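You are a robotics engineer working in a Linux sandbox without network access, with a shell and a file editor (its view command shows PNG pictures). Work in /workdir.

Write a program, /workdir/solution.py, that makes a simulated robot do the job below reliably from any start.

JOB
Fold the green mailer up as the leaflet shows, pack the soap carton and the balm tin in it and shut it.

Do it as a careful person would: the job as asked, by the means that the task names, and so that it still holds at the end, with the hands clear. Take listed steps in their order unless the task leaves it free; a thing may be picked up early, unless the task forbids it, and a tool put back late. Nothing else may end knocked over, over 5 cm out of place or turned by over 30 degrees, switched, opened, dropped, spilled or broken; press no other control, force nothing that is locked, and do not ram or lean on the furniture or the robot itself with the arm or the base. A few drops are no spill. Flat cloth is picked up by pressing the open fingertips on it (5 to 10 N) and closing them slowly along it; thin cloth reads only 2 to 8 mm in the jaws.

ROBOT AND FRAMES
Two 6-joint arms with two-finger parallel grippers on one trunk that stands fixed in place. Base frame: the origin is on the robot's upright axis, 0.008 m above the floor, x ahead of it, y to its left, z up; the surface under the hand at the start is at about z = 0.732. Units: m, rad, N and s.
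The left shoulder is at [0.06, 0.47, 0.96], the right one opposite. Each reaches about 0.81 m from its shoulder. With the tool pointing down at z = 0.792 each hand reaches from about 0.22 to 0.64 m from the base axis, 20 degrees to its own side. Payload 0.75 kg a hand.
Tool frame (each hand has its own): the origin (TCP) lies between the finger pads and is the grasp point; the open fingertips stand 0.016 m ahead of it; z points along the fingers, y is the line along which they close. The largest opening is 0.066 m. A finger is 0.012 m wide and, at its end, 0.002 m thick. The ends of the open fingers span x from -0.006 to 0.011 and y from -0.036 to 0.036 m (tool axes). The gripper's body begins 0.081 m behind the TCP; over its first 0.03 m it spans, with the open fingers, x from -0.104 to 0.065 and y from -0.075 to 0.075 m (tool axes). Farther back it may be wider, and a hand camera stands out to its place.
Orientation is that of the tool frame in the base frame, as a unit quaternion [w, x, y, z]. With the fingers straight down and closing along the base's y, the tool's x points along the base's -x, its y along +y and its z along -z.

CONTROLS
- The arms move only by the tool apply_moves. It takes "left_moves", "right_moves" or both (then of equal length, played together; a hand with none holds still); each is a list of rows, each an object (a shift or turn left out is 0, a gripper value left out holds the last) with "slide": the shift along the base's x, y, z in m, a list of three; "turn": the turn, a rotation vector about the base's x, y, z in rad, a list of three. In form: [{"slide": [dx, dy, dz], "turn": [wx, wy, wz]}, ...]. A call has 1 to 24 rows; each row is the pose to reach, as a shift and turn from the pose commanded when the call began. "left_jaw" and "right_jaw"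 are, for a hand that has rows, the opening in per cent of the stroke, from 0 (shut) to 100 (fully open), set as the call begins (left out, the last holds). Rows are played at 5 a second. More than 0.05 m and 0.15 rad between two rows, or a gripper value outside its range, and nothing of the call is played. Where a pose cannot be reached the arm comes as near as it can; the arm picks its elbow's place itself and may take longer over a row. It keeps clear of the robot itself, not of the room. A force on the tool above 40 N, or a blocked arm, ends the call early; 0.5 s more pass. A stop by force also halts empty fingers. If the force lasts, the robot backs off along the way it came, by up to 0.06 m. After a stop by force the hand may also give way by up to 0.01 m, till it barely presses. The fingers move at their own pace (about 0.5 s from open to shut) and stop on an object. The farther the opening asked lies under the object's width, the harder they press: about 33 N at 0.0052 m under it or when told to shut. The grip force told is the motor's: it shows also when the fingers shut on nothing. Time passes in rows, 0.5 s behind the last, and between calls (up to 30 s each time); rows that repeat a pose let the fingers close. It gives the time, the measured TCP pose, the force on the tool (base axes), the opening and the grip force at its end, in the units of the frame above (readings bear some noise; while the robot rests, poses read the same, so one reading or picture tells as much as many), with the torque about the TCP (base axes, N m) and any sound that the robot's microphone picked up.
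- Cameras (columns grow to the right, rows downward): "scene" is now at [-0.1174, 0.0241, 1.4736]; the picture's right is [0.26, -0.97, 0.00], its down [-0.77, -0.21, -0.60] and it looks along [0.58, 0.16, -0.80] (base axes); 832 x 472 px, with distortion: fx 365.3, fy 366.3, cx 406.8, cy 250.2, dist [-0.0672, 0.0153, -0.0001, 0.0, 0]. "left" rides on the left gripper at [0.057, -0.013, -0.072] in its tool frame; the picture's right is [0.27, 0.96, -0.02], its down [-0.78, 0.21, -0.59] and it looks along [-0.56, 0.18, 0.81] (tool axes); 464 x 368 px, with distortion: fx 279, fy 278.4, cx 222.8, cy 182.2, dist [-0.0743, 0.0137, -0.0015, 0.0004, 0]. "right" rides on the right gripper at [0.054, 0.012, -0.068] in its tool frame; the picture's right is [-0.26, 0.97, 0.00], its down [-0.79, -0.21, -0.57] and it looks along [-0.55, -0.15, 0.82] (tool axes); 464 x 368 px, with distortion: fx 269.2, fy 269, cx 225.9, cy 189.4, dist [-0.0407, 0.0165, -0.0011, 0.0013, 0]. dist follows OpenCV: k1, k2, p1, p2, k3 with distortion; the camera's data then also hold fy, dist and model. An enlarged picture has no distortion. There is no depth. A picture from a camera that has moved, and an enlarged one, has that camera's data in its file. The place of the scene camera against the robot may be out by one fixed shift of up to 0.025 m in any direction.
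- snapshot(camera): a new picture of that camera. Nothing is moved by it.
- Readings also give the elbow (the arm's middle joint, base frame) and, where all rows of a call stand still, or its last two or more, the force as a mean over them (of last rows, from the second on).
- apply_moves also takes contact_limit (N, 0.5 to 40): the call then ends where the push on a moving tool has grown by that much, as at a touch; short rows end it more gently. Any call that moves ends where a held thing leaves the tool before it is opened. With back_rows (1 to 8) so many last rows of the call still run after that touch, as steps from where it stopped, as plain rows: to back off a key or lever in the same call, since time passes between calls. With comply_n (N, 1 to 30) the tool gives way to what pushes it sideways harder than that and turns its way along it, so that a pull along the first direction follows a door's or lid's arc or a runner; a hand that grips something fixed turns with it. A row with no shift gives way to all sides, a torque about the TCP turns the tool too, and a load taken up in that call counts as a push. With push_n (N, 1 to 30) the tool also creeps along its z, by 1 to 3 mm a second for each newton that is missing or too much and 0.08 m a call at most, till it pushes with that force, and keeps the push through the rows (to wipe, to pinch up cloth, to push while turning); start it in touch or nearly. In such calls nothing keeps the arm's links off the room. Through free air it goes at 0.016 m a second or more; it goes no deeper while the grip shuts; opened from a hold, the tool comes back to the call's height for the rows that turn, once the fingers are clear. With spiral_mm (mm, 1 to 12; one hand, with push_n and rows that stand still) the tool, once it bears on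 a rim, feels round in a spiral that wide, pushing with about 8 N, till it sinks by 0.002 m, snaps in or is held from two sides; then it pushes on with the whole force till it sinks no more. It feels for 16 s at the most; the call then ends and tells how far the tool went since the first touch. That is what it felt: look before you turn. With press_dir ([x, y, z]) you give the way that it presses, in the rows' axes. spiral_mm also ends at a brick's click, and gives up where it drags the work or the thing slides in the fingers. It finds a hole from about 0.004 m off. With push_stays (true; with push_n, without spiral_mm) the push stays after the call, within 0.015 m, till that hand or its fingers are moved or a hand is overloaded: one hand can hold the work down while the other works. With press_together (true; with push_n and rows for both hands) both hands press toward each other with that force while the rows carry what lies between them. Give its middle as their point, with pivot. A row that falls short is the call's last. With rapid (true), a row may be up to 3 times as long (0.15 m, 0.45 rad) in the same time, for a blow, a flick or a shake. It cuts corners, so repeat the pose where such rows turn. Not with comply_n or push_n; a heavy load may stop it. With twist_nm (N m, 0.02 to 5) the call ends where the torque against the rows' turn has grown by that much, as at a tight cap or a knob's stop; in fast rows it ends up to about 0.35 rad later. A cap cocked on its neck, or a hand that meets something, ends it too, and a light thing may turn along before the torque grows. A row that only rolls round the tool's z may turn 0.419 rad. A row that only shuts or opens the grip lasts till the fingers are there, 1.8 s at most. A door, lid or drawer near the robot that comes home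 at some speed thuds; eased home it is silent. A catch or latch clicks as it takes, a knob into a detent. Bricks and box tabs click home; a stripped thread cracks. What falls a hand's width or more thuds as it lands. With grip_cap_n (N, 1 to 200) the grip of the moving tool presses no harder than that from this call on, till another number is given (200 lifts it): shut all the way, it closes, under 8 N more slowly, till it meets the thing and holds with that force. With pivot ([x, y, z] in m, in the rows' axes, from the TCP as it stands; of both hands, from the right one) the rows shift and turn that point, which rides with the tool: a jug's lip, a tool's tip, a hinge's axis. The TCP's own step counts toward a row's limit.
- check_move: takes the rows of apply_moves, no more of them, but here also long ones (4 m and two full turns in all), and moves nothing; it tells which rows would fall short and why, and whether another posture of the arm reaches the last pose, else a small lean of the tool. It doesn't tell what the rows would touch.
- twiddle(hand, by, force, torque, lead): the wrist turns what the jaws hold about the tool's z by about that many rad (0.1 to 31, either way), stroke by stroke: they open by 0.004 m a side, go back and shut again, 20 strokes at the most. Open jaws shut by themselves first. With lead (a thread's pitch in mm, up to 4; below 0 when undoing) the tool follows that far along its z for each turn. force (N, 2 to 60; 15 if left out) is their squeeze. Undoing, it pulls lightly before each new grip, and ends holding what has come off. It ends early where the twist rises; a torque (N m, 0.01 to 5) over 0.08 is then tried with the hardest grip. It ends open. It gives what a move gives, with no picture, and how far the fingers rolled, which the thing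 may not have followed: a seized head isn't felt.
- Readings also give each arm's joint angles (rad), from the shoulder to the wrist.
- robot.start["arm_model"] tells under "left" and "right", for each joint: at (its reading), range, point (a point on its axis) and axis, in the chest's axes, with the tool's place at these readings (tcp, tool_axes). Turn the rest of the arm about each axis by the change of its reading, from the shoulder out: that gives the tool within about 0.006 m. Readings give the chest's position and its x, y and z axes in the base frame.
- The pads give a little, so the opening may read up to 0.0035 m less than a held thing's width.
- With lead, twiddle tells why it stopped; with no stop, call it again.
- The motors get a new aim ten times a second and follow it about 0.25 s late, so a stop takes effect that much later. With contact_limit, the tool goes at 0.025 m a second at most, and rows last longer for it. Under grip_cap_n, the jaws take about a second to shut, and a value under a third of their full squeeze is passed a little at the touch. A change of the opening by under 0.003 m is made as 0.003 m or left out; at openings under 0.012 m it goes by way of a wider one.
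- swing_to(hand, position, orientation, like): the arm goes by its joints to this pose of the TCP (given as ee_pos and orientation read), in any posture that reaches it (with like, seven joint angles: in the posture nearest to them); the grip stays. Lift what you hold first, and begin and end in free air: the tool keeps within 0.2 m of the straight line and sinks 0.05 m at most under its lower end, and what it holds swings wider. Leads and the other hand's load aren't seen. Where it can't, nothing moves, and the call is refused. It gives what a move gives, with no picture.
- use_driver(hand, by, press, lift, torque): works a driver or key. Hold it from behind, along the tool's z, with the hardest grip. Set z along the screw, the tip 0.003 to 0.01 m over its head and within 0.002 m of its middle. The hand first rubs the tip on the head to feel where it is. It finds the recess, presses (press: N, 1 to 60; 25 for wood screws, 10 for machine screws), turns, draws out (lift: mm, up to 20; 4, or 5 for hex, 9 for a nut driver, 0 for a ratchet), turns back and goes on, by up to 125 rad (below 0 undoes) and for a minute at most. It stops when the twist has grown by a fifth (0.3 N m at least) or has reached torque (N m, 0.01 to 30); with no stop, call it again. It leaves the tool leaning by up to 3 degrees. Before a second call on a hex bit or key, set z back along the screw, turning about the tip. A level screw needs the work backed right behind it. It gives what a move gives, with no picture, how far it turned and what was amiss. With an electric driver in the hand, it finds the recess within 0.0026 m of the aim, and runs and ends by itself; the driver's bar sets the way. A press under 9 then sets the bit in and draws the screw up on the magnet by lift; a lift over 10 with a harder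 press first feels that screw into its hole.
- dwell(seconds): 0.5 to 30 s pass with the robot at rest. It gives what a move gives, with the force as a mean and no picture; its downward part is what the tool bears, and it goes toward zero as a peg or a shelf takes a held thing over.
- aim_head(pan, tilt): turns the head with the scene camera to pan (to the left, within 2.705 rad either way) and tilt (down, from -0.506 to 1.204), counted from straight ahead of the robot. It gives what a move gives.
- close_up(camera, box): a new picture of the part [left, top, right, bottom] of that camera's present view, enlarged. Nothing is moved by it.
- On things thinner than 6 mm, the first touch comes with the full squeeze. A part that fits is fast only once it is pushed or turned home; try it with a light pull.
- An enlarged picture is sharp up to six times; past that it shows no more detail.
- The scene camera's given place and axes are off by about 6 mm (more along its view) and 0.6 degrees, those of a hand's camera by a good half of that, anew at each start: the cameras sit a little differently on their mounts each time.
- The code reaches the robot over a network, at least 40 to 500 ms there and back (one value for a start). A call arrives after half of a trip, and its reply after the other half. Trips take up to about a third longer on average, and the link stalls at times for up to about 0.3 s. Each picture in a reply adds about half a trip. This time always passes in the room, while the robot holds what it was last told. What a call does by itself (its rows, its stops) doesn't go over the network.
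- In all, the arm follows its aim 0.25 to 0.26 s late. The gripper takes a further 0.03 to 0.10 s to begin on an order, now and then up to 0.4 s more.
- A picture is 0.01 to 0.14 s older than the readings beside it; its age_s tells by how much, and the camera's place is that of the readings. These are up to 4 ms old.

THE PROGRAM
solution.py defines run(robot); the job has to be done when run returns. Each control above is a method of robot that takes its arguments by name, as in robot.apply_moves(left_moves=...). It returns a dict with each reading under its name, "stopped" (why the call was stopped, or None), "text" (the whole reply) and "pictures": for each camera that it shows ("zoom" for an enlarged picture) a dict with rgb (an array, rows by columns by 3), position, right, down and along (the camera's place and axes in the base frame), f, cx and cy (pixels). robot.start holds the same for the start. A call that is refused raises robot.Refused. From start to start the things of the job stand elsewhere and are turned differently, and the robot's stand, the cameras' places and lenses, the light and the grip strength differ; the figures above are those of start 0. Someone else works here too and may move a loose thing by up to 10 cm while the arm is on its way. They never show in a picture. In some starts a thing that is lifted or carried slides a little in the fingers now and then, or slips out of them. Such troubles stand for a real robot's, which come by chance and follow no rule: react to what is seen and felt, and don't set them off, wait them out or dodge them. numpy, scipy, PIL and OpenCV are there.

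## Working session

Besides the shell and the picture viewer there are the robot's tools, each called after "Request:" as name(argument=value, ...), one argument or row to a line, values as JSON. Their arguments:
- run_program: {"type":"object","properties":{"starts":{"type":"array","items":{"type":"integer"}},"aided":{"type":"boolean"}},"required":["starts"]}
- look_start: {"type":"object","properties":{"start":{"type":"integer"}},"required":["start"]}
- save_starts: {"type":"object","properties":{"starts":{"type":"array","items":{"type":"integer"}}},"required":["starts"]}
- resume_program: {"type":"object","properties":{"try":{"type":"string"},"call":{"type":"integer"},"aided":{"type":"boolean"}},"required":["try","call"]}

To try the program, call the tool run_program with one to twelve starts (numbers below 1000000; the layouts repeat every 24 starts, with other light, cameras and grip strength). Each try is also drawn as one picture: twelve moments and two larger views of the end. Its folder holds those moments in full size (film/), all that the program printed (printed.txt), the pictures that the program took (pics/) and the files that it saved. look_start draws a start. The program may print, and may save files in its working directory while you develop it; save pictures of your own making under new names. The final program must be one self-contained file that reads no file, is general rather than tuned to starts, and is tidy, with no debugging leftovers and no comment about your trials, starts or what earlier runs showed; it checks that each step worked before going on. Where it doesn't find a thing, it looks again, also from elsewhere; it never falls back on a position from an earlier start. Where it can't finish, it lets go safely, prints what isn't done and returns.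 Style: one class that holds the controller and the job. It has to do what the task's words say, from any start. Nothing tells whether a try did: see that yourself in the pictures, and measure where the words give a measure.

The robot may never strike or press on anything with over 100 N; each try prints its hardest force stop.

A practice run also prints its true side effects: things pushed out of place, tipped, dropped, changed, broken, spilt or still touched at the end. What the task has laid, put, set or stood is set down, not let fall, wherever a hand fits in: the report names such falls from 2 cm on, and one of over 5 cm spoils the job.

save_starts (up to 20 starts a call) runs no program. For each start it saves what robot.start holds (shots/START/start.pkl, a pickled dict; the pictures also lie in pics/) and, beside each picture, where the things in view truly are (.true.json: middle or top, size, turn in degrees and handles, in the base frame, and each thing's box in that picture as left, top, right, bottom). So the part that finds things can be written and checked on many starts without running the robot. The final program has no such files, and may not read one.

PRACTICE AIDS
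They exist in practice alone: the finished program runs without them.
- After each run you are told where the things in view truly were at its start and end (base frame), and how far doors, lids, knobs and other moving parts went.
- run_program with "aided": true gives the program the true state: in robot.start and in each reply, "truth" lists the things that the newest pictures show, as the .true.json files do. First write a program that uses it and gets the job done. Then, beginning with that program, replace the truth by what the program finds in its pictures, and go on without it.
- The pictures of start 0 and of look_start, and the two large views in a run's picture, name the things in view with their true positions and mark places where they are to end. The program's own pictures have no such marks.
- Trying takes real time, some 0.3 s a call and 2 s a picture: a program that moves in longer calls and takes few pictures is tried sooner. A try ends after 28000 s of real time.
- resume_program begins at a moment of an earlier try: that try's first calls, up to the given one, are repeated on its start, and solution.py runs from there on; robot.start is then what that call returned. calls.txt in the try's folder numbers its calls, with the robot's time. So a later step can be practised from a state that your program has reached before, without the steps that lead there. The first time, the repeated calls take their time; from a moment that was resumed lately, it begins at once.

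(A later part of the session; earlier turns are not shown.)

```bash
cd /workdir && cat src/b_core.py
```

```text
class MailerPacker:
    """Keeps one estimate of the mailer and of the robot's own errors, and works from it."""

    def __init__(self, robot):
        self.robot = robot
        self.reading = robot.start
        self.state = np.zeros(82)
        self.state[POSE] = 0, 0, 732, 0
        self.cov = np.diag(np.r_[100, 100, 15, 30, [.1] * 16, [15] * 3, [.012] * 3,
                                 ([2.5, 2.5, 3.5] + [.005] * 3) * 2, [1] * 44] ** 2.)
        self.scene = robot.start['pictures']['scene']
        self.doubt, self.loose, self.holds, self.clicks = np.zeros(82), set(), {}, 0
        self.goal, self.command, self.joints, self.drift, self.trim = {}, {}, {}, {}, {}
        for hand in SIDE:
            self.trim[hand] = np.zeros(6)
            self.resume(hand)

    # Estimate

    def read_pose(self, hand):
        return (np.array(self.reading[hand + '_ee_pos']) * 1000,
                Rotation.from_quat(np.roll(self.reading[hand + '_orientation'], -1)).as_matrix())

    def true_pose(self, hand):
        p, R = self.read_pose(hand)
        error = error_modes(hand, p, R) @ self.state[ARM[hand]]
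        return p + error[:3], rot(error[3:]) @ R

    def lag(self, hand):
        return np.linalg.norm(self.true_pose(hand)[0] - self.goal[hand][0])

    def opening(self, hand):
        return self.reading[hand + '_gripper_width'] * 1000

    def fold(self, name):
        return self.state[CREASE[name]]

    def box_axes(self):
        return rot(Z * rad(self.state[3]))

    def world(self, point):
        return self.state[:3] + self.box_axes() @ point

    def local(self, point):
        return (point - self.state[:3]) @ self.box_axes()

    def outline(self):
        return rim_points(panel_frames(self.state[POSE], self.state[FOLDS]), Z)[0]

    def panel(self, name, point, state=None):
        """Where a point of the flat blank now is in the mailer's frame, and its panel's axes."""
        R, t = (part[NAMES.index(name)] for part in panel_frames(np.zeros(4), (self.state if state is None else state)[FOLDS]))
        return R @ point + t, R

    def view(self, camera, pic):
        """A picture, its camera's place and axes as a function of the state, and the parts of the state in that."""
        eye, axes = np.array(pic['position']) * 1000, np.c_[pic['right'], pic['down'], pic['along']]
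        if camera == 'scene':
            return pic, lambda x: (eye + x[SCENE[:3]], rot(x[SCENE[3:]]) @ axes), SCENE
        p, R = self.read_pose(camera)
        modes = error_modes(camera, p, R)

        def place(x):
            error, mount = modes @ x[ARM[camera]], x[MOUNT[camera]]
            tool = rot(error[3:]) @ R
            return p + error[:3] + tool @ ((eye - p) @ R + mount[:3]), tool @ rot(mount[3:]) @ R.T @ axes
        return pic, place, np.r_[MOUNT[camera], ARM[camera]]

    def picture(self, camera):
        return self.view(camera, self.robot.snapshot(camera=camera)['pictures'][camera])

    def close_up(self, points, margin):
        eye, axes = self.view('scene', self.scene)[1](self.state)
        pixels = project(self.scene, (points - eye) @ axes)
        size = self.scene['rgb'].shape[1::-1]
        box = np.r_[np.clip(pixels.min(0) - margin, 0, size), np.clip(pixels.max(0) + margin, 0, size)]
        return self.view('scene', self.robot.close_up(camera='scene', box=box.astype(int).tolist())['pictures']['zoom'])

    def update(self, match, parts, reaches):
        """Robust iterated Kalman update; match(reach) seeks edges and gives their misfit as a function of the state."""
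        prior, known = self.state.copy(), np.linalg.inv(self.cov)
        for reach in reaches:
            misfit = match(reach)
            start, r = self.state.copy(), misfit(self.state)
            J = np.zeros((len(r), len(start)))
            for i in parts:
                J[:, i] = (misfit(start + 1e-5 * np.eye(len(start))[i]) - r) / 1e-5
            for scale in np.linspace(reach / 3, reach / 6, 5):
                weight = 1 / (1 + ((r + J @ (self.state - start)) / scale) ** 2) / (reach / 3) ** 2
                total = known + (J.T * weight) @ J
                self.state = start - np.linalg.solve(total, (J.T * weight) @ r + known @ (start - prior))
        self.cov = np.linalg.inv(total)
        return np.abs(misfit(self.state)) < 1.2

    def fit_fingers(self, hand, pic):
        """Finds how the hand's camera sits on its mount from the open fingers' outlines."""
        p, R = self.read_pose(hand)
        eye, axes = (np.array(pic['position']) * 1000 - p) @ R, R.T @ np.c_[pic['right'], pic['down'], pic['along']]
        edges = FINGER_EDGES + Y * self.opening(hand) / 2
        edges = np.r_[edges, edges[:, ::-1] * [1, -1, 1]]
        along = np.repeat(edges[:, 1] - edges[:, 0], 8, 0)
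        points = np.repeat(edges[:, 0], 8, 0) + along * np.tile(np.linspace(.12, .88, 8), len(edges))[:, None]

        def pixels(x, points):
            return project(pic, (points - eye - x[MOUNT[hand][:3]]) @ rot(x[MOUNT[hand][3:]]) @ axes)

        def match(reach):
            at = pixels(self.state, points)
            normal = unit((pixels(self.state, points + .01 * along) - at)[:, ::-1] * [-1, 1])
            steps = np.arange(-reach - 1, reach + 1.1, .5)
            light = sample(smooth(pic).max(2), at[:, None] + steps[:, None] * normal[:, None])
            rise = light[:, 4:] - light[:, :-4]
            seen = at + peak(rise / (40 + np.minimum.accumulate(light[:, ::-1], 1)[:, :3:-1]), rise, steps[2:-2])[:, None] * normal
            return lambda x: ((pixels(x, points) - seen) * normal).sum(1)
        return self.update(match, MOUNT[hand], (25, 20, 10, 5, 3)).mean() > .7

    def fit_mailer(self, view, reaches):
        """Fits the state to the mailer's edges in a picture, unless too few of them agree."""
        pic, place, parts = view

        def match(reach):
            k, seen, normal = find_edges(pic, panel_frames(self.state[POSE], self.state[FOLDS]), *place(self.state), reach)

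            def misfit(x):
                eye, axes = place(x)
                points = rim_points(panel_frames(x[POSE], x[FOLDS]), eye, k)[0]
                return ((project(pic, (points - eye) @ axes) - seen) * normal).sum(1)
            return misfit
        before = self.state, self.cov
        fits = self.update(match, [*POSE, *self.loose, *parts], reaches)
        if fits.sum() < max(25, .55 * len(fits)):
            self.state, self.cov = before
            return False
        return True

    def seek_mailer(self, turns):
        """Searches the table for the place where the mailer, folded as it is, covers the most green."""
        pic, place, _ = view = self.picture('scene')
        eye, axes = place(self.state)
        score = card_score(smooth(pic))
        R, t = panel_frames(np.zeros(4), self.state[FOLDS])
        k, y, x = np.nonzero(STENCIL[:, 14::16, 14::16])
        points = np.einsum('nij,nj->ni', R[k], np.c_[x * 16 - 336, y * 16 - 336, 0 * k]) + t[k]
        spots = np.array([(x, y, self.state[2]) for x in range(150, 620, 12) for y in range(-250, 480, 12)])
        sums = np.array([sample(score, project(pic, (spots[:, None] + points @ rot(Z * rad(turn)).T - eye) @ axes)).sum(1)
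                         for turn in turns])
        turn, spot = np.unravel_index(sums.argmax(), sums.shape)
        self.state[POSE] = *spots[spot], turns[turn]
        self.cov[POSE, POSE] += np.square([30, 30, 0, 15])
        require(self.fit_mailer(view, (12, 8, 5, 3)), 'the mailer is not to be seen')

    def scan_mailer(self, view):
        """Tries each uncertain part of the state over its range and keeps what best explains the picture."""
        picture, expected = likeness(view[0], *view[1](self.state)), self.state.copy()
        parts = np.flatnonzero(self.doubt)

        def score(x):
            return picture(x) - 40 * np.square((x - expected)[parts] / self.doubt[parts]).sum()

        def climb(x):
            for which, wide in ((parts[:3], True), (parts, True), (parts[:3], False), (parts, True), (parts, False)):
                for i in which:
                    step = 2 if i == POSE[3] else 4
                    tries = np.tile(x, (61 if wide else 5, 1))
                    tries[:, i] += step * (np.arange(-30, 31) if wide else np.arange(-2, 3) / 3)
                    x = max(tries[np.abs(tries[:, i] - expected[i]) < 3 * self.doubt[i]], key=score)
            return x
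        self.state = climb(expected)
        if picture(expected) < .9 * picture(self.state):
            self.state = max([self.state] + [climb(expected + lean * np.minimum(self.doubt, 12)) for lean in (-1, 1)], key=score)

    def expect(self, folds, doubt=10):
        """Notes what a step should have done to the creases; those beyond doubt are locked."""
        for name, angle in folds.items():
            self.state[CREASE[name]], self.doubt[CREASE[name]] = angle, doubt
            (self.loose.add if doubt else self.loose.discard)(CREASE[name])

    def look(self, hand=None, reach=20):
        """Finds the mailer anew with the scene camera, and then how a hand stands to it."""
        self.doubt[POSE] = 13, 13, 0, 4
        for i in self.loose:
            self.doubt[i] = max(self.doubt[i], 8)
        for _ in range(5):
            before = self.state[POSE]
            view = self.close_up(self.outline(), 25)
            self.scan_mailer(view)
            if (np.abs(self.state[POSE] - before) <= 2 * self.doubt[POSE]).all():
                break
        self.cov += np.diag(np.minimum(self.doubt, 5) ** 2)
        self.doubt[:] = 0
        require(self.fit_mailer(view, (5, 4, 3)), 'the mailer is not where it should be')
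        if hand:
            self.cov[ARM[hand][:6], ARM[hand][:6]] += .3 ** 2
            self.fit_mailer(self.picture(hand), np.geomspace(reach, 3, 6).round())

    # Motion

    def at(self, point, pointing, closing, finger=0., force=(0, 0, 0)):
        """The pose that puts the fingertips (or the one at tool y = finger) at a point of the mailer's frame."""
        z = unit(pointing)
        y = unit(closing - z * (z @ closing))
        R = self.box_axes() @ np.c_[np.cross(y, z), y, z]
        return self.world(point) - R @ (FINGERTIP + finger * Y), R, self.box_axes() @ force

    def posture(self, hand, p, R):
        """The joint readings at which the tool truly has this pose."""
        error = np.zeros(6)
        for _ in range(2):
            error = error_modes(hand, p - error[:3], rot(-error[3:]) @ R) @ self.state[ARM[hand]]
        return inverse(hand, p - error[:3], rot(-error[3:]) @ R)

    def order(self, hand, p, R, force):
        """The command that brings the soft joints to this pose and presses there with this force."""
        q = self.posture(hand, p, R)
        J = forward(hand, q)[2]
        q = q + self.trim[hand] + force @ J[:3] / STIFFNESS
        self.drift[hand] = np.clip(self.drift[hand] + (q - self.joints[hand]) / .003, -1, 1)
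        self.joints[hand] = q
        return forward(hand, np.clip(q + STICTION * self.drift[hand] + SAG * J[2], -JOINT_HIGH, JOINT_HIGH))[:2]

    def resume(self, hand):
        """Takes up the hand where it stands."""
        self.goal[hand] = *self.true_pose(hand), np.zeros(3)
        self.joints[hand], self.drift[hand] = inverse(hand, *self.read_pose(hand)) + self.trim[hand], np.zeros(6)
        self.command[hand] = self.order(hand, *self.goal[hand])

    def move(self, ways, speed=120., jaws=None, **options):
        """Takes each hand through its poses, in step with the other."""
        rows = [{hand: self.goal[hand] for hand in ways}]
        for poses in zip(*ways.values()):
            legs = {hand: (start, (p - start[0], rotvec(R @ start[1].T), force - start[2]))
                    for (hand, start), (p, R, force) in zip(rows[-1].items(), poses)}
            n = 1 + int(5 * max((np.linalg.norm(leg, axis=1) / [speed, min(.6, speed / 120), 25]).max() for _, leg in legs.values()))
            rows += [{hand: (p + s * shift, rot(s * turn) @ R, force + s * push)
                      for hand, ((p, R, force), (shift, turn, push)) in legs.items()} for s in np.arange(1, n + 1) / n]
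        del rows[0]
        while rows:
            for hand in ways:
                (p0, R0), orders = self.command[hand], [self.order(hand, *row[hand]) for row in rows[:24]]
                options[hand + '_moves'] = [{'slide': ((p - p0) / 1000).tolist(), 'turn': rotvec(R @ R0.T).tolist()}
                                            for p, R in orders]
                self.command[hand], self.goal[hand] = orders[-1], rows[:24][-1][hand]
                if jaws is not None:
                    options[hand + '_jaw'] = 100 * jaws / STROKE
            self.reading = self.robot.apply_moves(**options)
            self.clicks += ''.join(re.findall('heard.*', self.reading['text'])).count('click')
            stop = self.reading['stopped']
            if stop:
                for hand in ways:
                    self.resume(hand)
                require('left the tool' in stop, stop)
            require('out of reach' not in self.reading['text'], 'a pose is out of reach')
            del rows[:int(re.search(r'row (\d+)', stop)[1]) if stop else 24]

    def go(self, hand, *way, **options):
        self.move({hand: way or [self.goal[hand]]}, **options)

    def settle(self, hand, *way, **options):
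        """Moves through free air and trims out what the joints lag behind."""
        self.go(hand, *way, **options)
        self.trim[hand] += .8 * (self.posture(hand, *self.goal[hand][:2]) - inverse(hand, *self.read_pose(hand)))

    def room(self, hand, poses):
        """How far the hand at each of these poses stays from the mailer and from the other hand."""
        p, R, _ = self.goal[OTHER[hand]]
        things = np.r_[self.outline()[::2], HULL_POINTS @ R.T + p]
        points = np.array([(things - p) @ R for p, R, _ in poses])[:, :, None]
        return np.linalg.norm(points - np.clip(points, HULL[..., 0], HULL[..., 1]), axis=3).min((1, 2))

    def swing(self, hand, pose, **options):
        """Goes to a pose by the joints, rising first and sinking last where something is in the way."""
        def joints(rises):
            ends = [inverse(hand, p + rise * Z, R) for (p, R, _), rise in zip([self.goal[hand]] * 2 + [pose] * 2, (0, *rises, 0))]
            return np.vstack([np.linspace(a, b, int(np.abs(b - a).max() / .08 + .9), False) for a, b in zip(ends, ends[1:])] + ends[3:])

        def cost(rises):
            way = joints(rises)
            lack = np.maximum(0, 25 - self.room(hand, [forward(hand, q) for q in way]))
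            return lack @ lack + sum(rises) - 1e4 * min(0, slack(way))
        way = joints(min(product((0, 60, 130), repeat=2), key=cost))
        self.settle(hand, *[(*forward(hand, q)[:2], 0 * Z) for q in way], speed=200, **options)

    def shifted(self, hand, shift):
        return self.goal[hand][0] + self.box_axes() @ shift, self.goal[hand][1], 0 * Z
```

```bash
cd /workdir && cat src/c_job.py src/d_job.py src/z_dev.py; cat mk; cat jobs/a1.py
```

```text
    def turned(self, hand, point, axis, degrees, press=0):
        """The way on which the hand turns about an axis through a point of the mailer's frame."""
        p, R, _ = self.goal[hand]
        point, axis = self.world(point), self.box_axes() @ axis
        turns = [rot(axis * rad(angle)) for angle in np.linspace(0, degrees, int(abs(degrees) / 10) + 2)[1:]]
        return [(point + turn @ (p - point), turn @ R, -press * Z) for turn in turns]

    def span(self, hand, point):
        """The level way, in the mailer's axes, from the hand's shoulder to a point."""
        return (point - self.local(SHOULDER[hand])) * [1, 1, 0]

    def jaws(self, hand, width, squeeze=200):
        self.go(hand, *[self.goal[hand]] * 4, jaws=width, grip_cap_n=squeeze)

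    def relax(self, hand):
        self.go(hand, (*self.true_pose(hand), 0 * Z), speed=40)

    def withdraw(self, hand, back, up=10):
        """Draws the fingers back along themselves, then lifts the hand."""
        shift = -back * self.goal[hand][1][:, 2] @ self.box_axes()
        self.go(hand, self.shifted(hand, 3 * Z), self.shifted(hand, shift), self.shifted(hand, shift + up * Z))

    def park(self, hand):
        self.let_go(hand)
        self.swing(hand, (np.array([330., 110 - 370 * SIDE[hand], 980]), np.c_[-X, Y, -Z], 0 * Z))

    # Holds

    def take(self, hand, name, grip, clear, width=50):
        """Shuts the fingers on a panel; grip() gives the pose, and the fingers are free so far back from it."""
        if self.holds.get(hand, [None])[0] == name:
            return
        self.let_go(hand)
        self.swing(hand, behind(grip(), clear + 35), jaws=width)
        self.look(hand)
        self.settle(hand, behind(grip(), clear))
        self.holds[hand] = name, clear, .7 * width
        self.go(hand, grip(), speed=60)
        self.jaws(hand, 0)
        require(self.opening(hand) > EMPTY, f'the fingers missed the {name}')
        require(self.lag(hand) < 10, f'the fingers are caught at the {name}')

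    def let_go(self, hand):
        if hand in self.holds:
            _, clear, width = self.holds.pop(hand)
            if width:
                self.jaws(hand, width)
            self.withdraw(hand, clear + 35)

    def brace(self, hand, point, slope):
        """Holds the mailer down with shut fingertips."""
        self.let_go(hand)
        axes = toward(-SIDE[hand] * X, -Z, slope), -SIDE[hand] * Y
        self.swing(hand, behind(self.at(point + 70 * Z, *axes), 40), jaws=0)
        self.settle(hand, self.at(point + 15 * Z, *axes))
        self.holds[hand] = 'brace', 35, 0
        self.go(hand, self.at(point, *axes), self.at(point, *axes, force=-12 * Z), speed=40)

    def carry(self, x, y, turn):
        """Slides the gripped mailer over the table."""
        held = {hand: (self.local(self.goal[hand][0]), self.box_axes().T @ self.goal[hand][1]) for hand in self.holds}
        ways = {hand: [] for hand in held}
        for self.state[POSE] in np.linspace(self.state[POSE], [x, y, self.state[2], turn], 6):
            for hand, (p, R) in held.items():
                ways[hand].append((self.world(p), self.box_axes() @ R, 0 * Z))
        self.move(ways, speed=60)
        require(min(map(self.opening, held)) > EMPTY, 'the mailer slipped from the fingers')

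    def tipped(self, side, degrees):
        """The way on which the hand on the other side raises this side of the mailer."""
        return self.turned(OTHER[side], -93 * SIDE[side] * X, -SIDE[side] * Y, degrees, 5 * (degrees < 0))

    def take_wall(self, hand, wall, x=40, slope=50, least=80):
        """Grips the front or back wall by its rim, from the hand's own side, and stands it upright."""
        s, out = SIDE[hand], OUTWARD[wall]

        def grip():
            up = toward(out, Z, max(self.fold(wall), least))
            return self.at(FOOT[wall] + s * x * X + 39 * up, toward(-s * X, -up, slope), s * np.cross(X, up))
        self.take(hand, wall + ' wall', grip, 45, 50 if wall == 'front' else 60)
        self.expect({wall: max(self.fold(wall), least)})
        self.bend_wall(hand, wall, 90)

    def bend_wall(self, hand, wall, angle, press=2):
        self.go(hand, *self.turned(hand, FOOT[wall], np.cross(OUTWARD[wall], Z), angle - self.fold(wall), press), speed=70)
        self.expect({wall: angle})

    def crease_wall(self, hand, wall, angle):
        """Holds the gripped wall so far past upright that it springs back to upright."""
        self.bend_wall(hand, wall, angle)
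        self.robot.dwell(seconds=20)
        self.bend_wall(hand, wall, 90)
        require(self.opening(hand) > EMPTY, f'the {wall} wall slipped from the fingers')

    # Flaps that lie flat

    def flap_pose(self, crease, out, tilt, height=0, press=0, gap=STROKE, closing=1):
        """The pose with one fingertip on a point and the other farther out, tipped over by tilt."""
        return self.at(crease + (3 + height) * Z, toward(-Z, out, tilt), closing * out, -closing * gap / 2, -press * Z)

    def lift_flap(self, name, crease, out, width, angle, closing=1):
        """Lifts a flat flap: one finger presses on its crease, the other on its edge, and the hand tips over."""
        def pose(*args, **kwargs):
            return self.flap_pose(crease + place * out, out, *args, closing=closing, **kwargs)
        hand, place = 'left', -3
        self.let_go(hand)
        self.swing(hand, pose(0, 90), jaws=STROKE)
        for _ in range(8):
            self.look(hand)
            rest = self.fold(name)
            if rest > angle:
                return
            place = max(-3, width * np.cos(rad(rest)) + 4 - STROKE)
            self.settle(hand, pose(-2, 70), pose(-2, 10), speed=80)
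            self.go(hand, pose(-2), pose(-2, press=12), speed=30)
            gap = width * np.cos(rad(rest)) - place
            self.go(hand, *[pose(-2, press=12, gap=gap)] * 3, jaws=gap - 20, grip_cap_n=7)
            gap = self.opening(hand)
            self.go(hand, *[pose(tilt, press=12, gap=gap) for tilt in np.linspace(10, 47, 4)])
            self.robot.dwell(seconds=5)
            self.go(hand, *[pose(47, 8, gap=gap)] * 4, jaws=min(STROKE, gap + 20))
            self.go(hand, pose(37, 40), pose(0, 70), jaws=STROKE)
            self.expect({name: rest + 15}, 15)
        raise RuntimeError(f'the {name} flap would not come up')

    def seize_flap(self, name, crease, out, width):
        """Lifts a flap and shuts the fingers on it, which stands it upright."""
        hand, pose = 'left', partial(self.flap_pose, crease - 3 * out, out, 0)
        self.lift_flap(name, crease, out, width, 45)
        self.settle(hand, pose(70), pose(10), speed=80)
        self.holds[hand] = name, 40, 50
        self.go(hand, pose(), pose(press=10), speed=30)
        for gap in (54, 42, 32, 22, 12, 0):
            self.go(hand, *[pose(press=10, gap=gap)] * 3, jaws=gap, grip_cap_n=8)
        require(EMPTY < self.opening(hand) < 10, f'the fingers did not get the {name} flap')
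        self.jaws(hand, 0)
        self.expect({name: 90})

    # The steps of the job

    def calibrate(self):
        """Finds the mailer, and learns from views of it how far cameras and arms are out."""
        self.seek_mailer(np.arange(-180, 180, 8))
        for hand in SIDE:
            self.fit_fingers(hand, self.robot.start['pictures'][hand])
            self.look(hand, 40)
        for hand in SIDE:
            span = self.span(hand, 60 * Y)
            out = unit(span)
            point = 60 * Y - span + out * np.clip(span @ out - 90, 300, 540)
            for height, turn, lean in ((160, 0, 0), (140, 35, 25), (140, -35, -25)):
                across = np.cross(Z, rot(Z * rad(turn)) @ out)
                self.swing(hand, self.at(point + height * Z, toward(toward(-Z, out, 10), across, lean), across), jaws=STROKE)
                self.look(hand, 40)
            self.park(hand)

    def fetch(self):
        """Draws the mailer near by its left flap if its far end is out of reach."""
        if np.linalg.norm(self.span('left', 260 * Y)) > 570:
            self.seize_flap('left inner', -163.1 * X, -X, 62.6)
            self.carry(*NEAR)
            self.let_go('left')
            self.expect({'left inner': 55})
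            self.look()
            require(np.linalg.norm(self.span('left', 260 * Y)) < 570, 'the mailer is still out of reach')

    def lift_back(self):
        """Swings the lid over by its tuck, which brings the back wall up far enough to be gripped."""
        self.seize_flap('tuck', 229.5 * Y, Y, 56.5)
        self.carry(*NEAR)
        self.look()
        self.brace('right', np.array([108, -5, 3.]), 42)
        self.go('left', *[self.at(FOOT['back'] + 172 * toward(Y, Z, angle), toward(-Z, Y, max(0, angle - 40) * .3), Y)
                          for angle in [*range(5, 121, 5), 120, 120, *range(115, 54, -5)]], speed=100)
        self.let_go('right')
        self.carry(395, 235, -95)
        self.let_go('left')
        self.expect({'back': 48, 'lid': 8, 'tuck': 30})
        self.look()
        require(self.fold('back') > 30, 'the back wall did not come up')

    def fold_front(self):
        self.brace('right', np.array([150, 0, 3.]), 55)
        self.lift_flap('front', np.array([-25, -56.5, 0]), -Y, 63.5, 48, -1)
        self.take_wall('left', 'front', 25, 90, 68)
        self.let_go('right')
        self.crease_wall('left', 'front', 142)

    def fold_back(self):
        self.take_wall('left', 'front')
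        self.carry(375, 228, -112)
        self.take_wall('right', 'back', 115, 55, 50)
        self.park('left')
        self.crease_wall('right', 'back', 138)
        self.carry(*WORKPLACE['left'])
        self.let_go('right')
        self.expect({'front': 86, 'back': 86})
        self.look()
        require(self.fold('back') > 70, 'the back wall does not stay up')

    def sweep(self, hand, name, hinge, slope, skew=0):
        """Sweeps an ear or a wing round with shut fingertips, so far past square that it springs back to square."""
        side = SIDE[hand] * X

        def pose(angle, radius=39):
            point, axes = self.panel(PANELS[name][0], PANELS[name][1] + hinge * Y)
            point += radius * toward(side, axes[:, 2], angle) + 4 * toward(side, axes[:, 2], angle - 90)
            ahead = toward(-side, Y, np.interp(angle, (30, 100), (0, skew)))
            return self.at(point, toward(ahead, -Z, slope), np.cross(Z, ahead))
        self.let_go(hand)
        self.swing(hand, behind(pose(-32, 45), 70), jaws=0)
        self.look()
        self.settle(hand, behind(pose(-32, 45), 35))
        self.go(hand, pose(-32, 45), *map(pose, np.linspace(0, 153, 11)), speed=70)
        self.robot.dwell(seconds=8)
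        self.go(hand, *map(pose, np.linspace(153, 60, 6)), pose(35, 80), behind(pose(35, 90), 50), speed=70)
        self.expect({name: 80}, 30)
        self.look()
        require(self.fold(name) > 62, f'the {name} does not stay folded')

    def hold_for(self, hand):
        """The other hand holds the mailer by its front wall, well within this one's reach."""
        self.take_wall(OTHER[hand], 'front')
        if np.abs(self.state[[0, 1, 3]] - WORKPLACE[hand]) @ [1, 1, 3] > 25:
            self.go(OTHER[hand], *self.tipped(hand, 10), speed=50)
            self.carry(*WORKPLACE[hand])
            self.go(OTHER[hand], *self.tipped(hand, -10), speed=50)

    def fold_ear(self, hand, wall):
        self.hold_for(hand)
        self.sweep(hand, f'{hand} {wall} ear', 88 * OUTWARD[wall][1], 51, 38 if wall == 'back' else -5)

    def side_pose(self, hand, out, up, slope=90, gap=0, press=0):
        """The pose for work on a side wall, with the upper or inner fingertip so far out and up; it leans away from the lid."""
        pointing = toward(toward(-SIDE[hand] * X, -Z, slope), Y, np.interp(slope, (55, 90), (0, 22)))
        return self.at(np.array([SIDE[hand] * out, 0, up]), pointing, np.cross(Y, pointing), SIDE[hand] * gap / 2, -press * Z)

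    def take_side(self, hand):
        self.take(hand, 'side wall', lambda: self.side_pose(hand, 90, 36), 50, 40)

    def lift_side(self, hand):
        """The other hand tips the mailer, so that this one gets under the side flap and creases it."""
        pose = partial(self.side_pose, hand, slope=32)
        self.let_go(hand)
        self.swing(hand, pose(255, 90), jaws=0)
        self.go(OTHER[hand], *self.tipped(hand, 24), speed=50)
        self.settle(hand, pose(235, 62), pose(152, 56), speed=80)
        down = self.tipped(hand, -24)
        self.move({OTHER[hand]: down, hand: [pose(out, 54) for out in np.linspace(142, 120, len(down))]}, speed=50)
        self.go(hand, pose(99, 56), speed=50)
        self.robot.dwell(seconds=10)
        self.go(hand, pose(160, 54), pose(255, 90))
        self.expect({hand + ' outer': 48}, 15)
        self.look()
        require(self.fold(hand + ' outer') > 25, f'the {hand} side flap did not come up')

    def roll_side(self, hand):
        """Stands a side wall up, rolls its inner half over the ears and locks it."""
        pose = partial(self.side_pose, hand)
        self.let_go(hand)
        self.swing(hand, pose(235, 85, 32), jaws=0)
        self.look(hand)
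        self.settle(hand, pose(170, 58, 32), pose(150, 66, 32), speed=60)
        self.go(hand, pose(138, 80, 36, 52), pose(120, 82, 42, 52), jaws=52, speed=60)
        self.holds[hand] = 'side wall', 70, 30
        way = (95, 84, 48), (63, 90, 54), (48, 70, 70), (50, 52, 90), (57, 32, 90)
        self.go(hand, *[pose(*step, 52) for step in way], speed=45)
        self.expect({hand + ' outer': 52, hand + ' top': 50, hand + ' inner': 58}, 15)
        self.clicks = 0
        for gap, height in ((52, 20), (42, 14), (28, 14), (15, 14)):
            self.go(hand, *[pose(90, height)] * 3, jaws=gap, grip_cap_n=200)
        self.lock_side(hand)

    def flatten_rim(self, hand):
        """Presses the rolled edge flat with the inner finger, while the outer one keeps the wall up."""
        way = [self.side_pose(hand, *step, 34) for step in ((72, 20, 90), (68, 42, 70), (71, 58, 52), (77, 63, 40))]
        self.go(hand, *way, jaws=34, speed=50)
        self.go(hand, self.side_pose(hand, 77, 58, 40, 34, 16), speed=30)
        self.robot.dwell(seconds=10)
        self.go(hand, *way[::-1], self.side_pose(hand, 90, 14), speed=50)

    def lock_side(self, hand):
        """Strokes down the doubled wall with a light pinch till its tabs click into their slots."""
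        pose = partial(self.side_pose, hand, 90)
        for stroke, squeeze in enumerate((8, 8, 13, 6, 15, 10, 12)):
            if stroke % 2 and not self.clicks:
                self.flatten_rim(hand)
            self.go(hand, *[pose(15)] * 3, pose(28), jaws=15, speed=30, grip_cap_n=200)
            self.jaws(hand, 0, squeeze)
            self.go(hand, pose(20, press=8), pose(10, press=5 + 1.3 * squeeze), speed=20)
            self.relax(hand)
            if self.clicks > 1:
                break
        require(self.clicks, f'the tabs of the {hand} side did not click home')
        self.expect({f'{hand} {part}': angle for part, angle in LOCKED.items()}, 0)
        self.expect({'front': 89, 'back': 89}, 0)

    def take_lid(self, hand):
        def grip():
            point, axes = self.panel('lid', [SIDE[hand] * 68, 202, 0])
            return self.at(point, toward(-SIDE[hand] * X, -axes[:, 1], 13), SIDE[hand] * axes[:, 2])
        self.take(hand, 'lid', grip, 70, 44)

    def lean_lid(self, hand, angle):
        self.go(hand, *self.turned(hand, LID_HINGE, X, angle - self.fold('lid')), speed=70)
        self.expect({'lid': angle})

    def open_lid(self, hand):
        """Creases the lid backward, out of the hands' way."""
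        if self.fold('lid') > -15:
            self.take_lid(hand)
            self.lean_lid(hand, -48)
            self.robot.dwell(seconds=10)
            self.lean_lid(hand, -28)

    def fold_right_side(self):
        def ear():
            return self.at(self.panel('left back ear', [-113, 95, 0])[0], toward(-Z, Y, self.fold('back') - 65), X)
        if self.fold('right outer') <= 25:
            self.hold_for('right')
            self.lift_side('right')
        self.park('right')
        self.take_wall('left', 'front')
        self.carry(335, 115, -88)
        self.take('left', 'back ear', ear, 40, 40)
        self.bend_wall('left', 'back', 88, 6)
        self.open_lid('right')
        self.roll_side('right')

    def fold_left_side(self):
        self.park('left')
        self.take_side('right')
        self.look()
        self.carry(395, 115, -100)
        if self.fold('left outer') <= 25:
            self.lift_side('left')
        self.roll_side('left')

    def tuck_grip(self, hand, x, along, angle=None):
        """The pose that holds the tuck from the hand's own side, as it is or folded to an angle."""
        folds, s = self.state.copy(), SIDE[hand]
        if angle is not None:
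            folds[CREASE['tuck']] = angle
        point, axes = self.panel('tuck', [s * x, 229.5 + along, 0], folds)
        return self.at(point, -s * X, -s * axes[:, 2])

    def take_tuck(self, hand, x=62, along=42):
        self.take(hand, 'tuck', lambda: self.tuck_grip(hand, x, along), 75, 28)

    def fold_tuck(self):
        if abs(self.state[3] + 88) > 10:
            self.take_side('left')
            self.carry(350, 120, -88)
        self.take_lid('left')
        self.lean_lid('left', -8)
        self.take_tuck('right', 55, 36)
        self.go('right', *[self.tuck_grip('right', 55, 36, angle) for angle in np.linspace(self.fold('tuck'), 145, 14)])
        self.robot.dwell(seconds=10)
        self.go('right', *[self.tuck_grip('right', 55, 36, angle) for angle in np.linspace(145, 85, 6)])
        self.expect({'tuck': 85, 'right wing': -10})
        require(self.opening('right') > EMPTY, 'the tuck slipped from the fingers')

    def fold_wing(self, hand):
        self.take_tuck(OTHER[hand])
        self.sweep(hand, hand + ' wing', 178, 22)

    def shut(self):
        """Cups the lid's edge, pinches the tuck in so that it passes the front wall, and presses the lid home."""
        def pose(lid, below, tilt, gap=STROKE, off=1.5, press=0):
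            pointing = toward(-Z, Y, tilt)
            point = LID_HINGE + (109.9 - below) * toward(Z, -Y, lid) + off * toward(Y, Z, lid)
            return self.at(point, pointing, np.cross(X, pointing), gap / 2, -press * Z)
        hand = 'left'
        self.let_go(hand)
        self.withdraw(hand, 0, 60)
        self.look()
        lid = min(self.fold('lid'), 46)
        tilt = np.interp(lid, (10, 46), (-25, -2))
        self.swing(hand, behind(pose(lid, 14, tilt, off=8), 60), jaws=STROKE)
        self.settle(hand, behind(pose(lid, 14, tilt, off=8), 25))
        self.go(hand, pose(lid, 14, tilt, off=6), speed=40)
        for angle, below, tilt in ((18, 22, -22), (32, 32, -14), (46, 42, -2)):
            if angle >= lid:
                self.settle(hand, pose(angle, below, tilt), speed=40)
        for gap, tilt in ((58, 2), (50, 6)):
            self.go(hand, *[pose(47, 42, tilt, gap)] * 2, jaws=gap)
        self.settle(hand, pose(57, 42, 14, 50), speed=40)
        self.go(hand, pose(70, 42, 22, 50), speed=40)
        self.go(hand, pose(73, 42, 10), pose(75, 42, 0), jaws=STROKE)
        self.go(hand, pose(82, 42, -5), pose(90, 42, -10), pose(90, 42, -10, press=12), speed=40)
        self.robot.dwell(seconds=15)
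        self.go(hand, pose(90, 42, -10, off=10), pose(90, 42, -10, off=80))
        self.expect({'lid': 80, 'tuck': 88}, 20)
        for hand in SIDE:
            self.park(hand)
        self.look()
        require(self.fold('lid') > 84, 'the lid does not stay shut')


import pickle, base64, zlib, traceback
SHORT = {'left': 'L', 'right': 'R', 'front': 'f', 'back': 'b', 'wall': '', 'ear': 'E', 'outer': 'o', 'inner': 'i', 'top': 't', 'lid': 'lid', 'wing': 'W', 'tuck': 'tuck', 'flap': ''}
short = lambda n: ''.join(SHORT[w] for w in n.replace('lid wing', 'wing').split())
KEEP = 'state cov goal command joints drift trim'.split()


class Spy:
    def __init__(s, robot):
        s.r = robot; s.n = 0; s.T = {}; s.now = {}; s.start = robot.start; s.Refused = robot.Refused; s.note(robot.start)

    def note(s, r):
        if r.get('truth'): s.now = {}
        for t in r.get('truth', []):
            s.T[t['name']] = t
            if 'now' in t and 'mailer' in t['name']: s.now[short(t['name'][13:])] = t['now']

    def __getattr__(s, name):
        def f(**k):
            r = getattr(s.r, name)(**k); s.n += 1; s.note(r); return r
        return f


class Dev(MailerPacker):
    clicks = 0

    def __init__(s, robot):
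        spy = Spy(robot); s.log = open('log.txt', 'w'); s.rec = []
        if SAVED:
            s.__dict__.update(pickle.loads(zlib.decompress(base64.b64decode(SAVED)))); s.robot = spy; spy.n = s.calls
        else:
            super().__init__(spy)

    def P(s, *a): print(s.robot.n, *a, file=s.log, flush=True)

    def mark(s, name):
        s.calls = s.robot.n; d = {k: v for k, v in s.__dict__.items() if k not in ('robot', 'log', 'rec')}
        d['scene'] = dict(s.scene, rgb=s.scene['rgb'] * 0); d['reading'] = dict(s.reading, pictures={}, truth=[], arm_model=0)
        open(f'mark_{name}.txt', 'w').write(base64.b64encode(zlib.compress(pickle.dumps(d))).decode()); s.P('=====', name)

    def truth(s):
        m = s.robot.T.get('green mailer')
        if not m: return ''
        return 'M%d,%d,%d,t%d ' % (m['centre'][0] * 1000, m['centre'][1] * 1000, m['yaw'], m['tilt']) + ' '.join(f'{k}={v:.0f}' for k, v in sorted(s.robot.now.items()) if abs(v) >= 3 and not (k[0] in 'LR' and k[1] != 'W' and s.fold({'L': 'left', 'R': 'right'}[k[0]] + ' inner') > 98))

    def move(s, ways, **k):
        try: super().move(ways, **k)
        finally:
            f = lambda v: ','.join('%d' % round(x) for x in v); t = ''
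            for h in ways:
                p, R = s.true_pose(h); c, C, _ = s.goal[h]; a = s.local(p + R @ FINGERTIP)
                t += f"{h[0]} {f(a)} e{f(a - s.local(c + C @ FINGERTIP))} F{f(s.reading[h + '_contact_force'] @ s.box_axes())} w{s.opening(h):.1f} g{s.reading[h + '_grasp_force']:.0f} "
            extra = ['!' + l[:170] for l in s.reading['text'].split('\n') if any(w in l for w in ('sound', 'stopped', 'short', 'heard', 'click', 'reach'))]
            who = [f.name for f in traceback.extract_stack()[::-1] if f.name not in ('move', 'go', 'settle')][0]
            s.P(who, t + s.truth(), *extra)

    def update(s, *a):
        s.fits = super().update(*a); return s.fits

    def fit_mailer(s, view, reaches):
        tips = lambda: np.array([s.local(p + R @ FINGERTIP) for p, R in map(s.true_pose, SIDE)])
        t0 = tips(); ok = super().fit_mailer(view, reaches); frames = panel_frames(s.state[POSE], s.state[FOLDS]); pic, place, parts = view
        eye, axes = place(s.state); im = pic['rgb'][..., ::-1].copy()
        for uv in rim_in_view(pic, frames, eye, axes)[1]: cv2.circle(im, tuple(np.int32(uv + .5)), 1, (0, 0, 255), -1)
        for uv in find_edges(pic, frames, eye, axes, 3)[1]: cv2.circle(im, tuple(np.int32(uv + .5)), 1, (255, 0, 0), -1)
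        cv2.imwrite(f'fit_{s.robot.n:03d}.jpg', im)
        head = ('fit' if ok else '!NOFIT') + f' {s.fits.sum()}/{len(s.fits)}'
        if len(parts) > 6: s.P('hand' + head, (tips() - t0)[int(parts[0] > 30)].round(1)); return ok
        s.rec.append(dict(n=s.robot.n, pic=dict(pic, rgb=cv2.imencode('.jpg', pic['rgb'])[1]), eye=eye, axes=axes, after=s.state.copy(), now=dict(s.robot.now), before=getattr(s, 'pre', None)))
        m = s.robot.T.get('green mailer'); off = ''
        if m: off = 'off %.0f,%.0f,%.0f,%.0f t%d' % (*(np.r_[np.array(m['centre']) * 1000 - 1.5 * Z, m['yaw']] - s.state[POSE]), m['tilt'])
        now = s.robot.now
        s.P(head, '%.0f,%.0f,%.0f,%.0f' % tuple(s.state[POSE]), off,
            ' '.join(f'{short(n)}={s.fold(n):.0f}' + (f'(#{now[short(n)]:.0f})' if abs(now.get(short(n), s.fold(n)) - s.fold(n)) > 6 else '') for n in CREASE if max(abs(s.fold(n)), abs(now.get(short(n), 0))) >= 4 and (CREASE[n] in s.loose or s.fold(n) == 0)))
        return ok

    def scan_mailer(s, view):
        s.pre = s.state.copy(), s.doubt.copy(); super().scan_mailer(view)

    def lock_side(s, hand):
        s.mark('pinch_' + hand); super().lock_side(hand)

    def peek(s):
        s.close_up(np.array([s.world(np.array(p)) for p in ((-170, -80, 0), (170, -80, 0), (-170, 80, 150), (170, 80, 150))]), 5)

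    def steps(s, *names):
        for n in names:
            f, *a = n.split(':'); getattr(s, f)(*a); s.mark(n.replace(':', '_'))


def run(robot):
    np.set_printoptions(precision=2, suppress=True, linewidth=200)
    d = Dev(robot)
    try: job(d)
    except RuntimeError as e: d.P('!ERR', e)
    except Exception: d.P('!', traceback.format_exc()[-700:])
    finally: pickle.dump(d.rec, open('rec.pkl', 'wb'))
#!/bin/bash
# mk JOB [RUN MARK]
cd /workdir
cat src/a_model.py src/b_core.py src/c_job.py src/d_job.py src/z_dev.py jobs/$1.py > solution.py
if [ -n "$2" ]; then d=$(ls -d runs/$2_*); echo "SAVED='$(cat $d/mark_$3.txt)'" >> solution.py; echo "$(basename $d) call $(grep "===== $3\$" $d/log.txt | tail -1| cut -d' ' -f1)"; else echo "SAVED=None" >> solution.py; fi
echo "FROM='$3'" >> solution.py
python3 -m py_compile solution.py; rm -rf __pycache__
def tray(d):
    d.park('right'); d.carry(335, 108, -60); d.park('left'); d.look()
Dev.tray = tray
ALL = 'calibrate fetch lift_back fold_front fold_back fold_ear:left:back fold_ear:left:front fold_ear:right:back fold_ear:right:front fold_right_side fold_left_side tray fold_tuck fold_wing:left fold_wing:right shut'.split()
def job(d):
    d.steps(*ALL[[n.replace(':', '_') for n in ALL].index(FROM) + 1 if FROM else 0:])
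_job = job
def job(d):
    global FROM
    if FROM.startswith('pinch_'):
        d.lock_side(FROM[6:]); FROM = f'fold_{FROM[6:]}_side'; d.mark(FROM)
    _job(d)
```

View /workdir/start0/pics/000_scene.png

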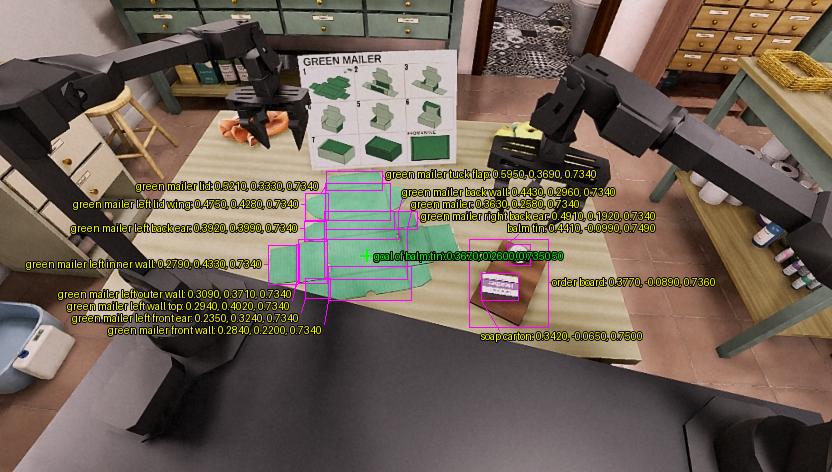

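```bash
cd /workdir && ls runs | tail -8; ./lg 200 073 | tail -40; cat lg; cat dry.py; cat sh.py
```

```text
066_start10
067_start10
068_start10
069_start10
070_start10
071_start10
072_start10
073_start10
307 ===== pinch_left
308 lock_side l -91,-1,24 e0,0,0 F2,3,1 w14.9 g1 M398,116,-98,t1 LbE=90 LfE=90 Li=124 Lo=90 Lt=48 b=89 f=88 !stopped in row 6 (left hand): the held thing left the tool; the commanded pose is now the m
309 jaws l -91,-1,25 e-1,0,0 F2,2,0 w12.4 g5 M398,116,-98,t1 LbE=90 LfE=90 Li=124 Lo=90 Lt=50 b=89 f=88
310 lock_side l -93,-4,6 e-3,-4,-4 F-3,-5,18 w10.0 g6 M397,116,-98,t0 LbE=90 LfE=90 Li=121 Lo=90 Lt=58 b=89 f=88
311 relax l -93,-2,7 e0,2,1 F-1,1,-4 w10.0 g5 M399,116,-98,t0 LbE=90 LfE=90 Li=120 Lo=90 Lt=58 b=89 f=88
312 flatten_rim l -90,0,48 e-2,0,-1 F0,2,3 w34.3 g1 M398,116,-98,t1 LbE=89 LfE=89 Li=98 Lo=84 Lt=33 b=89
313 flatten_rim l -89,-3,38 e-1,-3,-7 F2,1,13 w35.6 g5 M397,116,-98,t0 LbE=89 LfE=89 Li=106 Lo=86 Lt=36 b=89
316 flatten_rim l -90,-1,13 e0,-1,-1 F1,0,6 w34.0 g0 M400,115,-98,t0 LbE=90 LfE=90 Li=120 Lo=90 Lt=43 b=89 f=88
318 lock_side l -91,-3,21 e-1,-3,-7 F4,6,-11 w14.3 g2 M398,116,-98,t3 LbE=90 LfE=90 Li=123 Lo=90 Lt=50 b=89 f=88
319 jaws l -93,-2,21 e-3,-2,-7 F8,9,-4 w11.3 g5 M399,116,-98,t3 LbE=90 LfE=90 Li=122 Lo=90 Lt=54 b=89 f=88
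320 lock_side l -93,-4,6 e-3,-4,-4 F-5,-6,22 w9.2 g7 M397,116,-97,t0 LbE=90 LfE=90 Li=120 Lo=90 Lt=60 b=89 f=88
321 relax l -94,-3,6 e0,1,1 F-4,-5,0 w8.9 g6 M398,116,-98,t0 LbE=90 LfE=90 Li=120 Lo=90 Lt=60 b=89 f=88
322 lock_side l -91,0,22 e-1,0,-6 F4,6,-11 w15.4 g1 M400,116,-98,t3 LbE=90 LfE=90 Li=122 Lo=90 Lt=51 b=89 f=88
323 jaws l -92,1,24 e-2,1,-4 F5,6,-8 w8.6 g16 M401,115,-98,t3 LbE=90 LfE=90 Li=122 Lo=90 Lt=58 b=89 f=88
324 lock_side l -92,-2,7 e-2,-2,-3 F-5,-5,28 w9.2 g17 M398,115,-97,t0 LbE=90 LfE=90 Li=119 Lo=90 Lt=60 b=89 f=88
325 relax l -93,0,7 e-1,2,0 F-3,-3,1 w8.4 g15 M399,115,-98,t0 LbE=90 LfE=90 Li=119 Lo=90 Lt=61 b=89 f=88
326 flatten_rim l -88,-2,43 e0,-2,-7 F1,3,1 w35.1 g4 M398,116,-98,t1 LbE=89 LfE=89 Li=106 Lo=86 Lt=35 b=89
327 flatten_rim l -88,-3,38 e0,-3,-7 F1,3,16 w35.9 g8 M397,116,-97,t0 LbE=89 LfE=89 Li=98 Lo=86 Lt=45 b=89
330 flatten_rim l -90,-2,14 e0,-2,0 F-1,-1,5 w33.8 g0 M400,114,-98,t0 LbE=90 LfE=90 Li=118 Lo=90 Lt=47 b=89 f=88
331 lock_side l -90,-3,24 e0,-3,-4 F8,8,-12 w15.1 g2 M400,115,-98,t3 LbE=90 LfE=90 Li=124 Lo=90 Lt=49 b=89 f=88
332 jaws l -92,-3,24 e-2,-3,-4 F8,10,-10 w10.5 g6 M400,115,-98,t3 LbE=90 LfE=90 Li=122 Lo=90 Lt=55 b=89 f=88
333 lock_side l -93,-6,6 e-3,-6,-4 F-2,-4,20 w9.2 g7 M398,115,-97,t0 LbE=90 LfE=90 Li=120 Lo=90 Lt=60 b=89 f=88
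334 relax l -93,-6,7 e0,0,1 F-1,1,-4 w9.2 g6 M398,115,-97,t0 LbE=90 LfE=90 Li=120 Lo=90 Lt=60 b=89 f=88
335 lock_side l -90,-2,24 e0,-2,-4 F1,2,-11 w15.4 g1 M399,116,-98,t2 LbE=90 LfE=90 Li=122 Lo=90 Lt=51 b=89 f=88
336 jaws l -92,0,25 e-2,0,-3 F4,6,-11 w8.4 g21 M401,115,-98,t3 LbE=90 LfE=90 Li=121 Lo=90 Lt=58 b=89 f=88
337 lock_side l -92,-4,6 e-2,-4,-4 F-2,-2,25 w8.6 g14 M399,115,-97,t0 LbE=90 LfE=90 Li=118 Lo=90 Lt=62 b=89 f=89
338 relax l -93,-3,7 e-1,1,1 F-2,0,-2 w8.4 g14 M400,115,-97,t0 LbE=90 LfE=90 Li=118 Lo=90 Lt=62 b=89 f=89
339 flatten_rim l -89,-1,49 e-1,-1,-1 F0,1,3 w34.0 g1 M401,115,-98,t1 LbE=89 LfE=89 Li=94 Lo=83 Lt=37 b=89
340 flatten_rim l -88,-3,39 e0,-3,-6 F4,3,12 w35.4 g6 M400,115,-98,t0 LbE=89 LfE=89 Li=102 Lo=86 Lt=40 b=89
343 flatten_rim l -89,-1,13 e1,-1,-1 F0,0,5 w33.5 g0 M402,114,-98,t0 LbE=90 LfE=90 Li=117 Lo=90 Lt=48 b=89 f=89
344 lock_side l -90,-2,24 e0,-2,-4 F8,9,-9 w15.1 g1 M401,115,-98,t2 LbE=90 LfE=90 Li=124 Lo=90 Lt=50 b=89 f=89
345 jaws l -92,-3,24 e-2,-3,-4 F5,6,-4 w8.9 g9 M400,115,-98,t2 LbE=90 LfE=90 Li=121 Lo=90 Lt=58 b=89 f=89
346 lock_side l -92,-5,6 e-2,-5,-4 F-1,-4,20 w8.9 g9 M399,115,-97,t0 LbE=90 LfE=90 Li=119 Lo=90 Lt=60 b=89 f=89
347 relax l -93,-5,6 e-1,1,1 F-1,0,-2 w8.9 g9 M400,115,-97,t0 LbE=90 LfE=90 Li=119 Lo=90 Lt=60 b=89 f=89
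348 lock_side l -90,-3,24 e0,-3,-4 F2,3,-9 w15.1 g2 M401,115,-98,t2 LbE=90 LfE=90 Li=121 Lo=90 Lt=51 b=89 f=89
349 jaws l -92,-2,24 e-2,-2,-4 F1,1,-4 w8.4 g15 M401,114,-98,t2 LbE=90 LfE=90 Li=122 Lo=90 Lt=58 b=89 f=89
350 lock_side l -91,-2,9 e-1,-2,-1 F-3,-5,25 w8.9 g16 M401,113,-98,t0 LbE=90 LfE=90 Li=119 Lo=90 Lt=61 b=89 f=89
351 relax l -92,-1,9 e-1,1,0 F2,3,0 w8.4 g15 M402,113,-98,t0 LbE=90 LfE=90 Li=119 Lo=90 Lt=61 b=89 f=89
351 !ERR the tabs of the left side did not click home
#!/bin/bash
d=$(ls -d /workdir/runs/${2:-*}_* | sort | tail -1); cut -c1-${1:-190} $d/log.txt
"kinematic dry run: python3 dry.py START"
import sys; sys.dont_write_bytecode=True
import sys,json,os,itertools,pickle; sys.path.insert(0,'/workdir'); os.chdir('/workdir/tmp')
import solution as S; from solution import *
PARTS=np.array([((-25,20),(-75,75),(90,115)),((-108,-62),(-23,23),(115,160)),((45,65),(-22,22),(88,108)),((-62,25),(-35,35),(113,240)),((-25,27),(-60,60),(50,90)),((-12,15),(-40,40),(15,50))],float)
PARTS[:,2]=16-PARTS[:,2,::-1]
PP=[np.array(list(itertools.product(*[np.linspace(a,b,max(2,int((b-a)/8))) for a,b in B]))) for B in PARTS]; PTS=np.vstack(PP); BODY=np.vstack(PP[:4])
dist=lambda P,parts:min(np.linalg.norm(P-np.clip(P,B[:,0],B[:,1]),axis=1).min() for B in parts)
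class Dry:
    Refused=KeyError
    def __init__(s,i):
        s.start=pickle.load(open(f'/workdir/shots/{i}/start.pkl','rb')); s.start['truth']=json.load(open(f'/workdir/shots/{i}/pics/000_scene.true.json'))['things']; s.moved=False; s.swinging=False; s.c={}
    def apply_moves(s,**k):
        d=s.d; s.moved=True; r=dict(d.reading)
        for h in SIDE:
            if h+'_moves' not in k: continue
            rows=k[h+'_moves']; p0=d.command[h][0]-1000*np.array(rows[-1]['slide']); R0=rot(rows[-1]['turn']).T@d.command[h][1]; w={}; q0=inverse(h,p0,R0); o=d.goal[OTHER[h]]
            for row in rows:
                p,R=p0+1000*np.array(row['slide'])-7*Z,rot(row['turn'])@R0; q=inverse(h,p,R); P=BODY@R.T+p
                for j in range(6):
                    if not JOINT_LOW[j]<q[j]<JOINT_HIGH[j]: w[f'q{j}']=round(q[j],2)
                if abs(q-q0).max()>.5: w['jump']=1
                q0=q
                if np.any((P[:,0]<180)&(P[:,2]<843)): w['deck']=1
                if P[:,2].min()<d.state[2]+8: w['table']=round(P[:,2].min()-d.state[2])
                g=dist((PTS[::3]@R.T+p-o[0])@o[1],PARTS)
                if g<15: w['hands']=min(round(g),w.get('hands',99))
                if s.swinging:
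                    card=rim_points(panel_frames(d.state[POSE],d.state[FOLDS]),Z)[0]; g=dist((card-p)@R,np.r_[PARTS,[[(-5,12),(-30,30),(0,16)]]])
                    if g<10:
                        D=np.linalg.norm(((card-p)@R)[:,None]-np.clip(((card-p)@R)[:,None],HULL[...,0],HULL[...,1]),axis=2); i,j=np.unravel_index(D.argmin(),D.shape); key=f'{NAMES[RIM_PANEL[i]]}/hull{j}'; w[key]=w.get(key,[])+[f'{rows.index(row)+1}/{len(rows)}:{g:.0f}']
                if h=='right' and np.any((P[:,1]<10)&(P[:,2]<d.state[2]+36)): w['items']=1
            if w: print('\n',d.robot.n+1,[f.name for f in traceback.extract_stack()[::-1] if f.name not in('move','go','settle','apply_moves','f','sw','swing')][0],h,{a:' '.join(b) if type(b)==list else float(b) for a,b in w.items()},np.degrees(q).round())
            p,R,_=forward(h,d.posture(h,*d.goal[h][:2])); r[h+'_ee_pos']=p/1000; r[h+'_orientation']=np.roll(Rotation.from_matrix(R).as_quat(),1)
            if h+'_jaw' in k: r[h+'_gripper_width']=max(.002,k[h+'_jaw']*.00066)
        return r
    def __getattr__(s,n):
        return lambda **k:dict(s.d.reading,pictures=dict(s.start['pictures'],zoom=s.start['pictures']['scene']))
S.STIFFNESS*=1e6; r=Dry(int(sys.argv[1])); d=r.d=Dev(r); fit=d.fit_mailer
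d.look=lambda *a,**k:True; S.require=lambda *a:None; d.dry=True; d.mark=lambda n:print("=",n,end=" ")
def sw(*a,**k):
    r.swinging=True; Dev.swing(d,*a,**k); r.swinging=False
d.swing=sw
job(d); print('calls',d.robot.n)
"sh.py RUN|last PATTERN cols width [slice]"
import sys,glob,os,cv2; sys.path.insert(0,'/workdir/dev'); from sheet import sheet
d=sorted(glob.glob('/workdir/runs/'+('*' if sys.argv[1]=='last' else sys.argv[1]+'_*')))[-1]
fs=sorted(glob.glob(d+'/'+{'fit':'fit_*','zoom':'pics/*zoom*.png','pics':'pics/*.png','film':'film/*'}.get(sys.argv[2],sys.argv[2])))
if len(sys.argv)>5: fs=eval('fs['+sys.argv[5]+']') if ':' in sys.argv[5] else [fs[int(k)] for k in sys.argv[5].split(',')]
sheet([cv2.imread(f) for f in fs],int(sys.argv[3]),int(sys.argv[4]),labels=[os.path.basename(f)[:-4] for f in fs])
```

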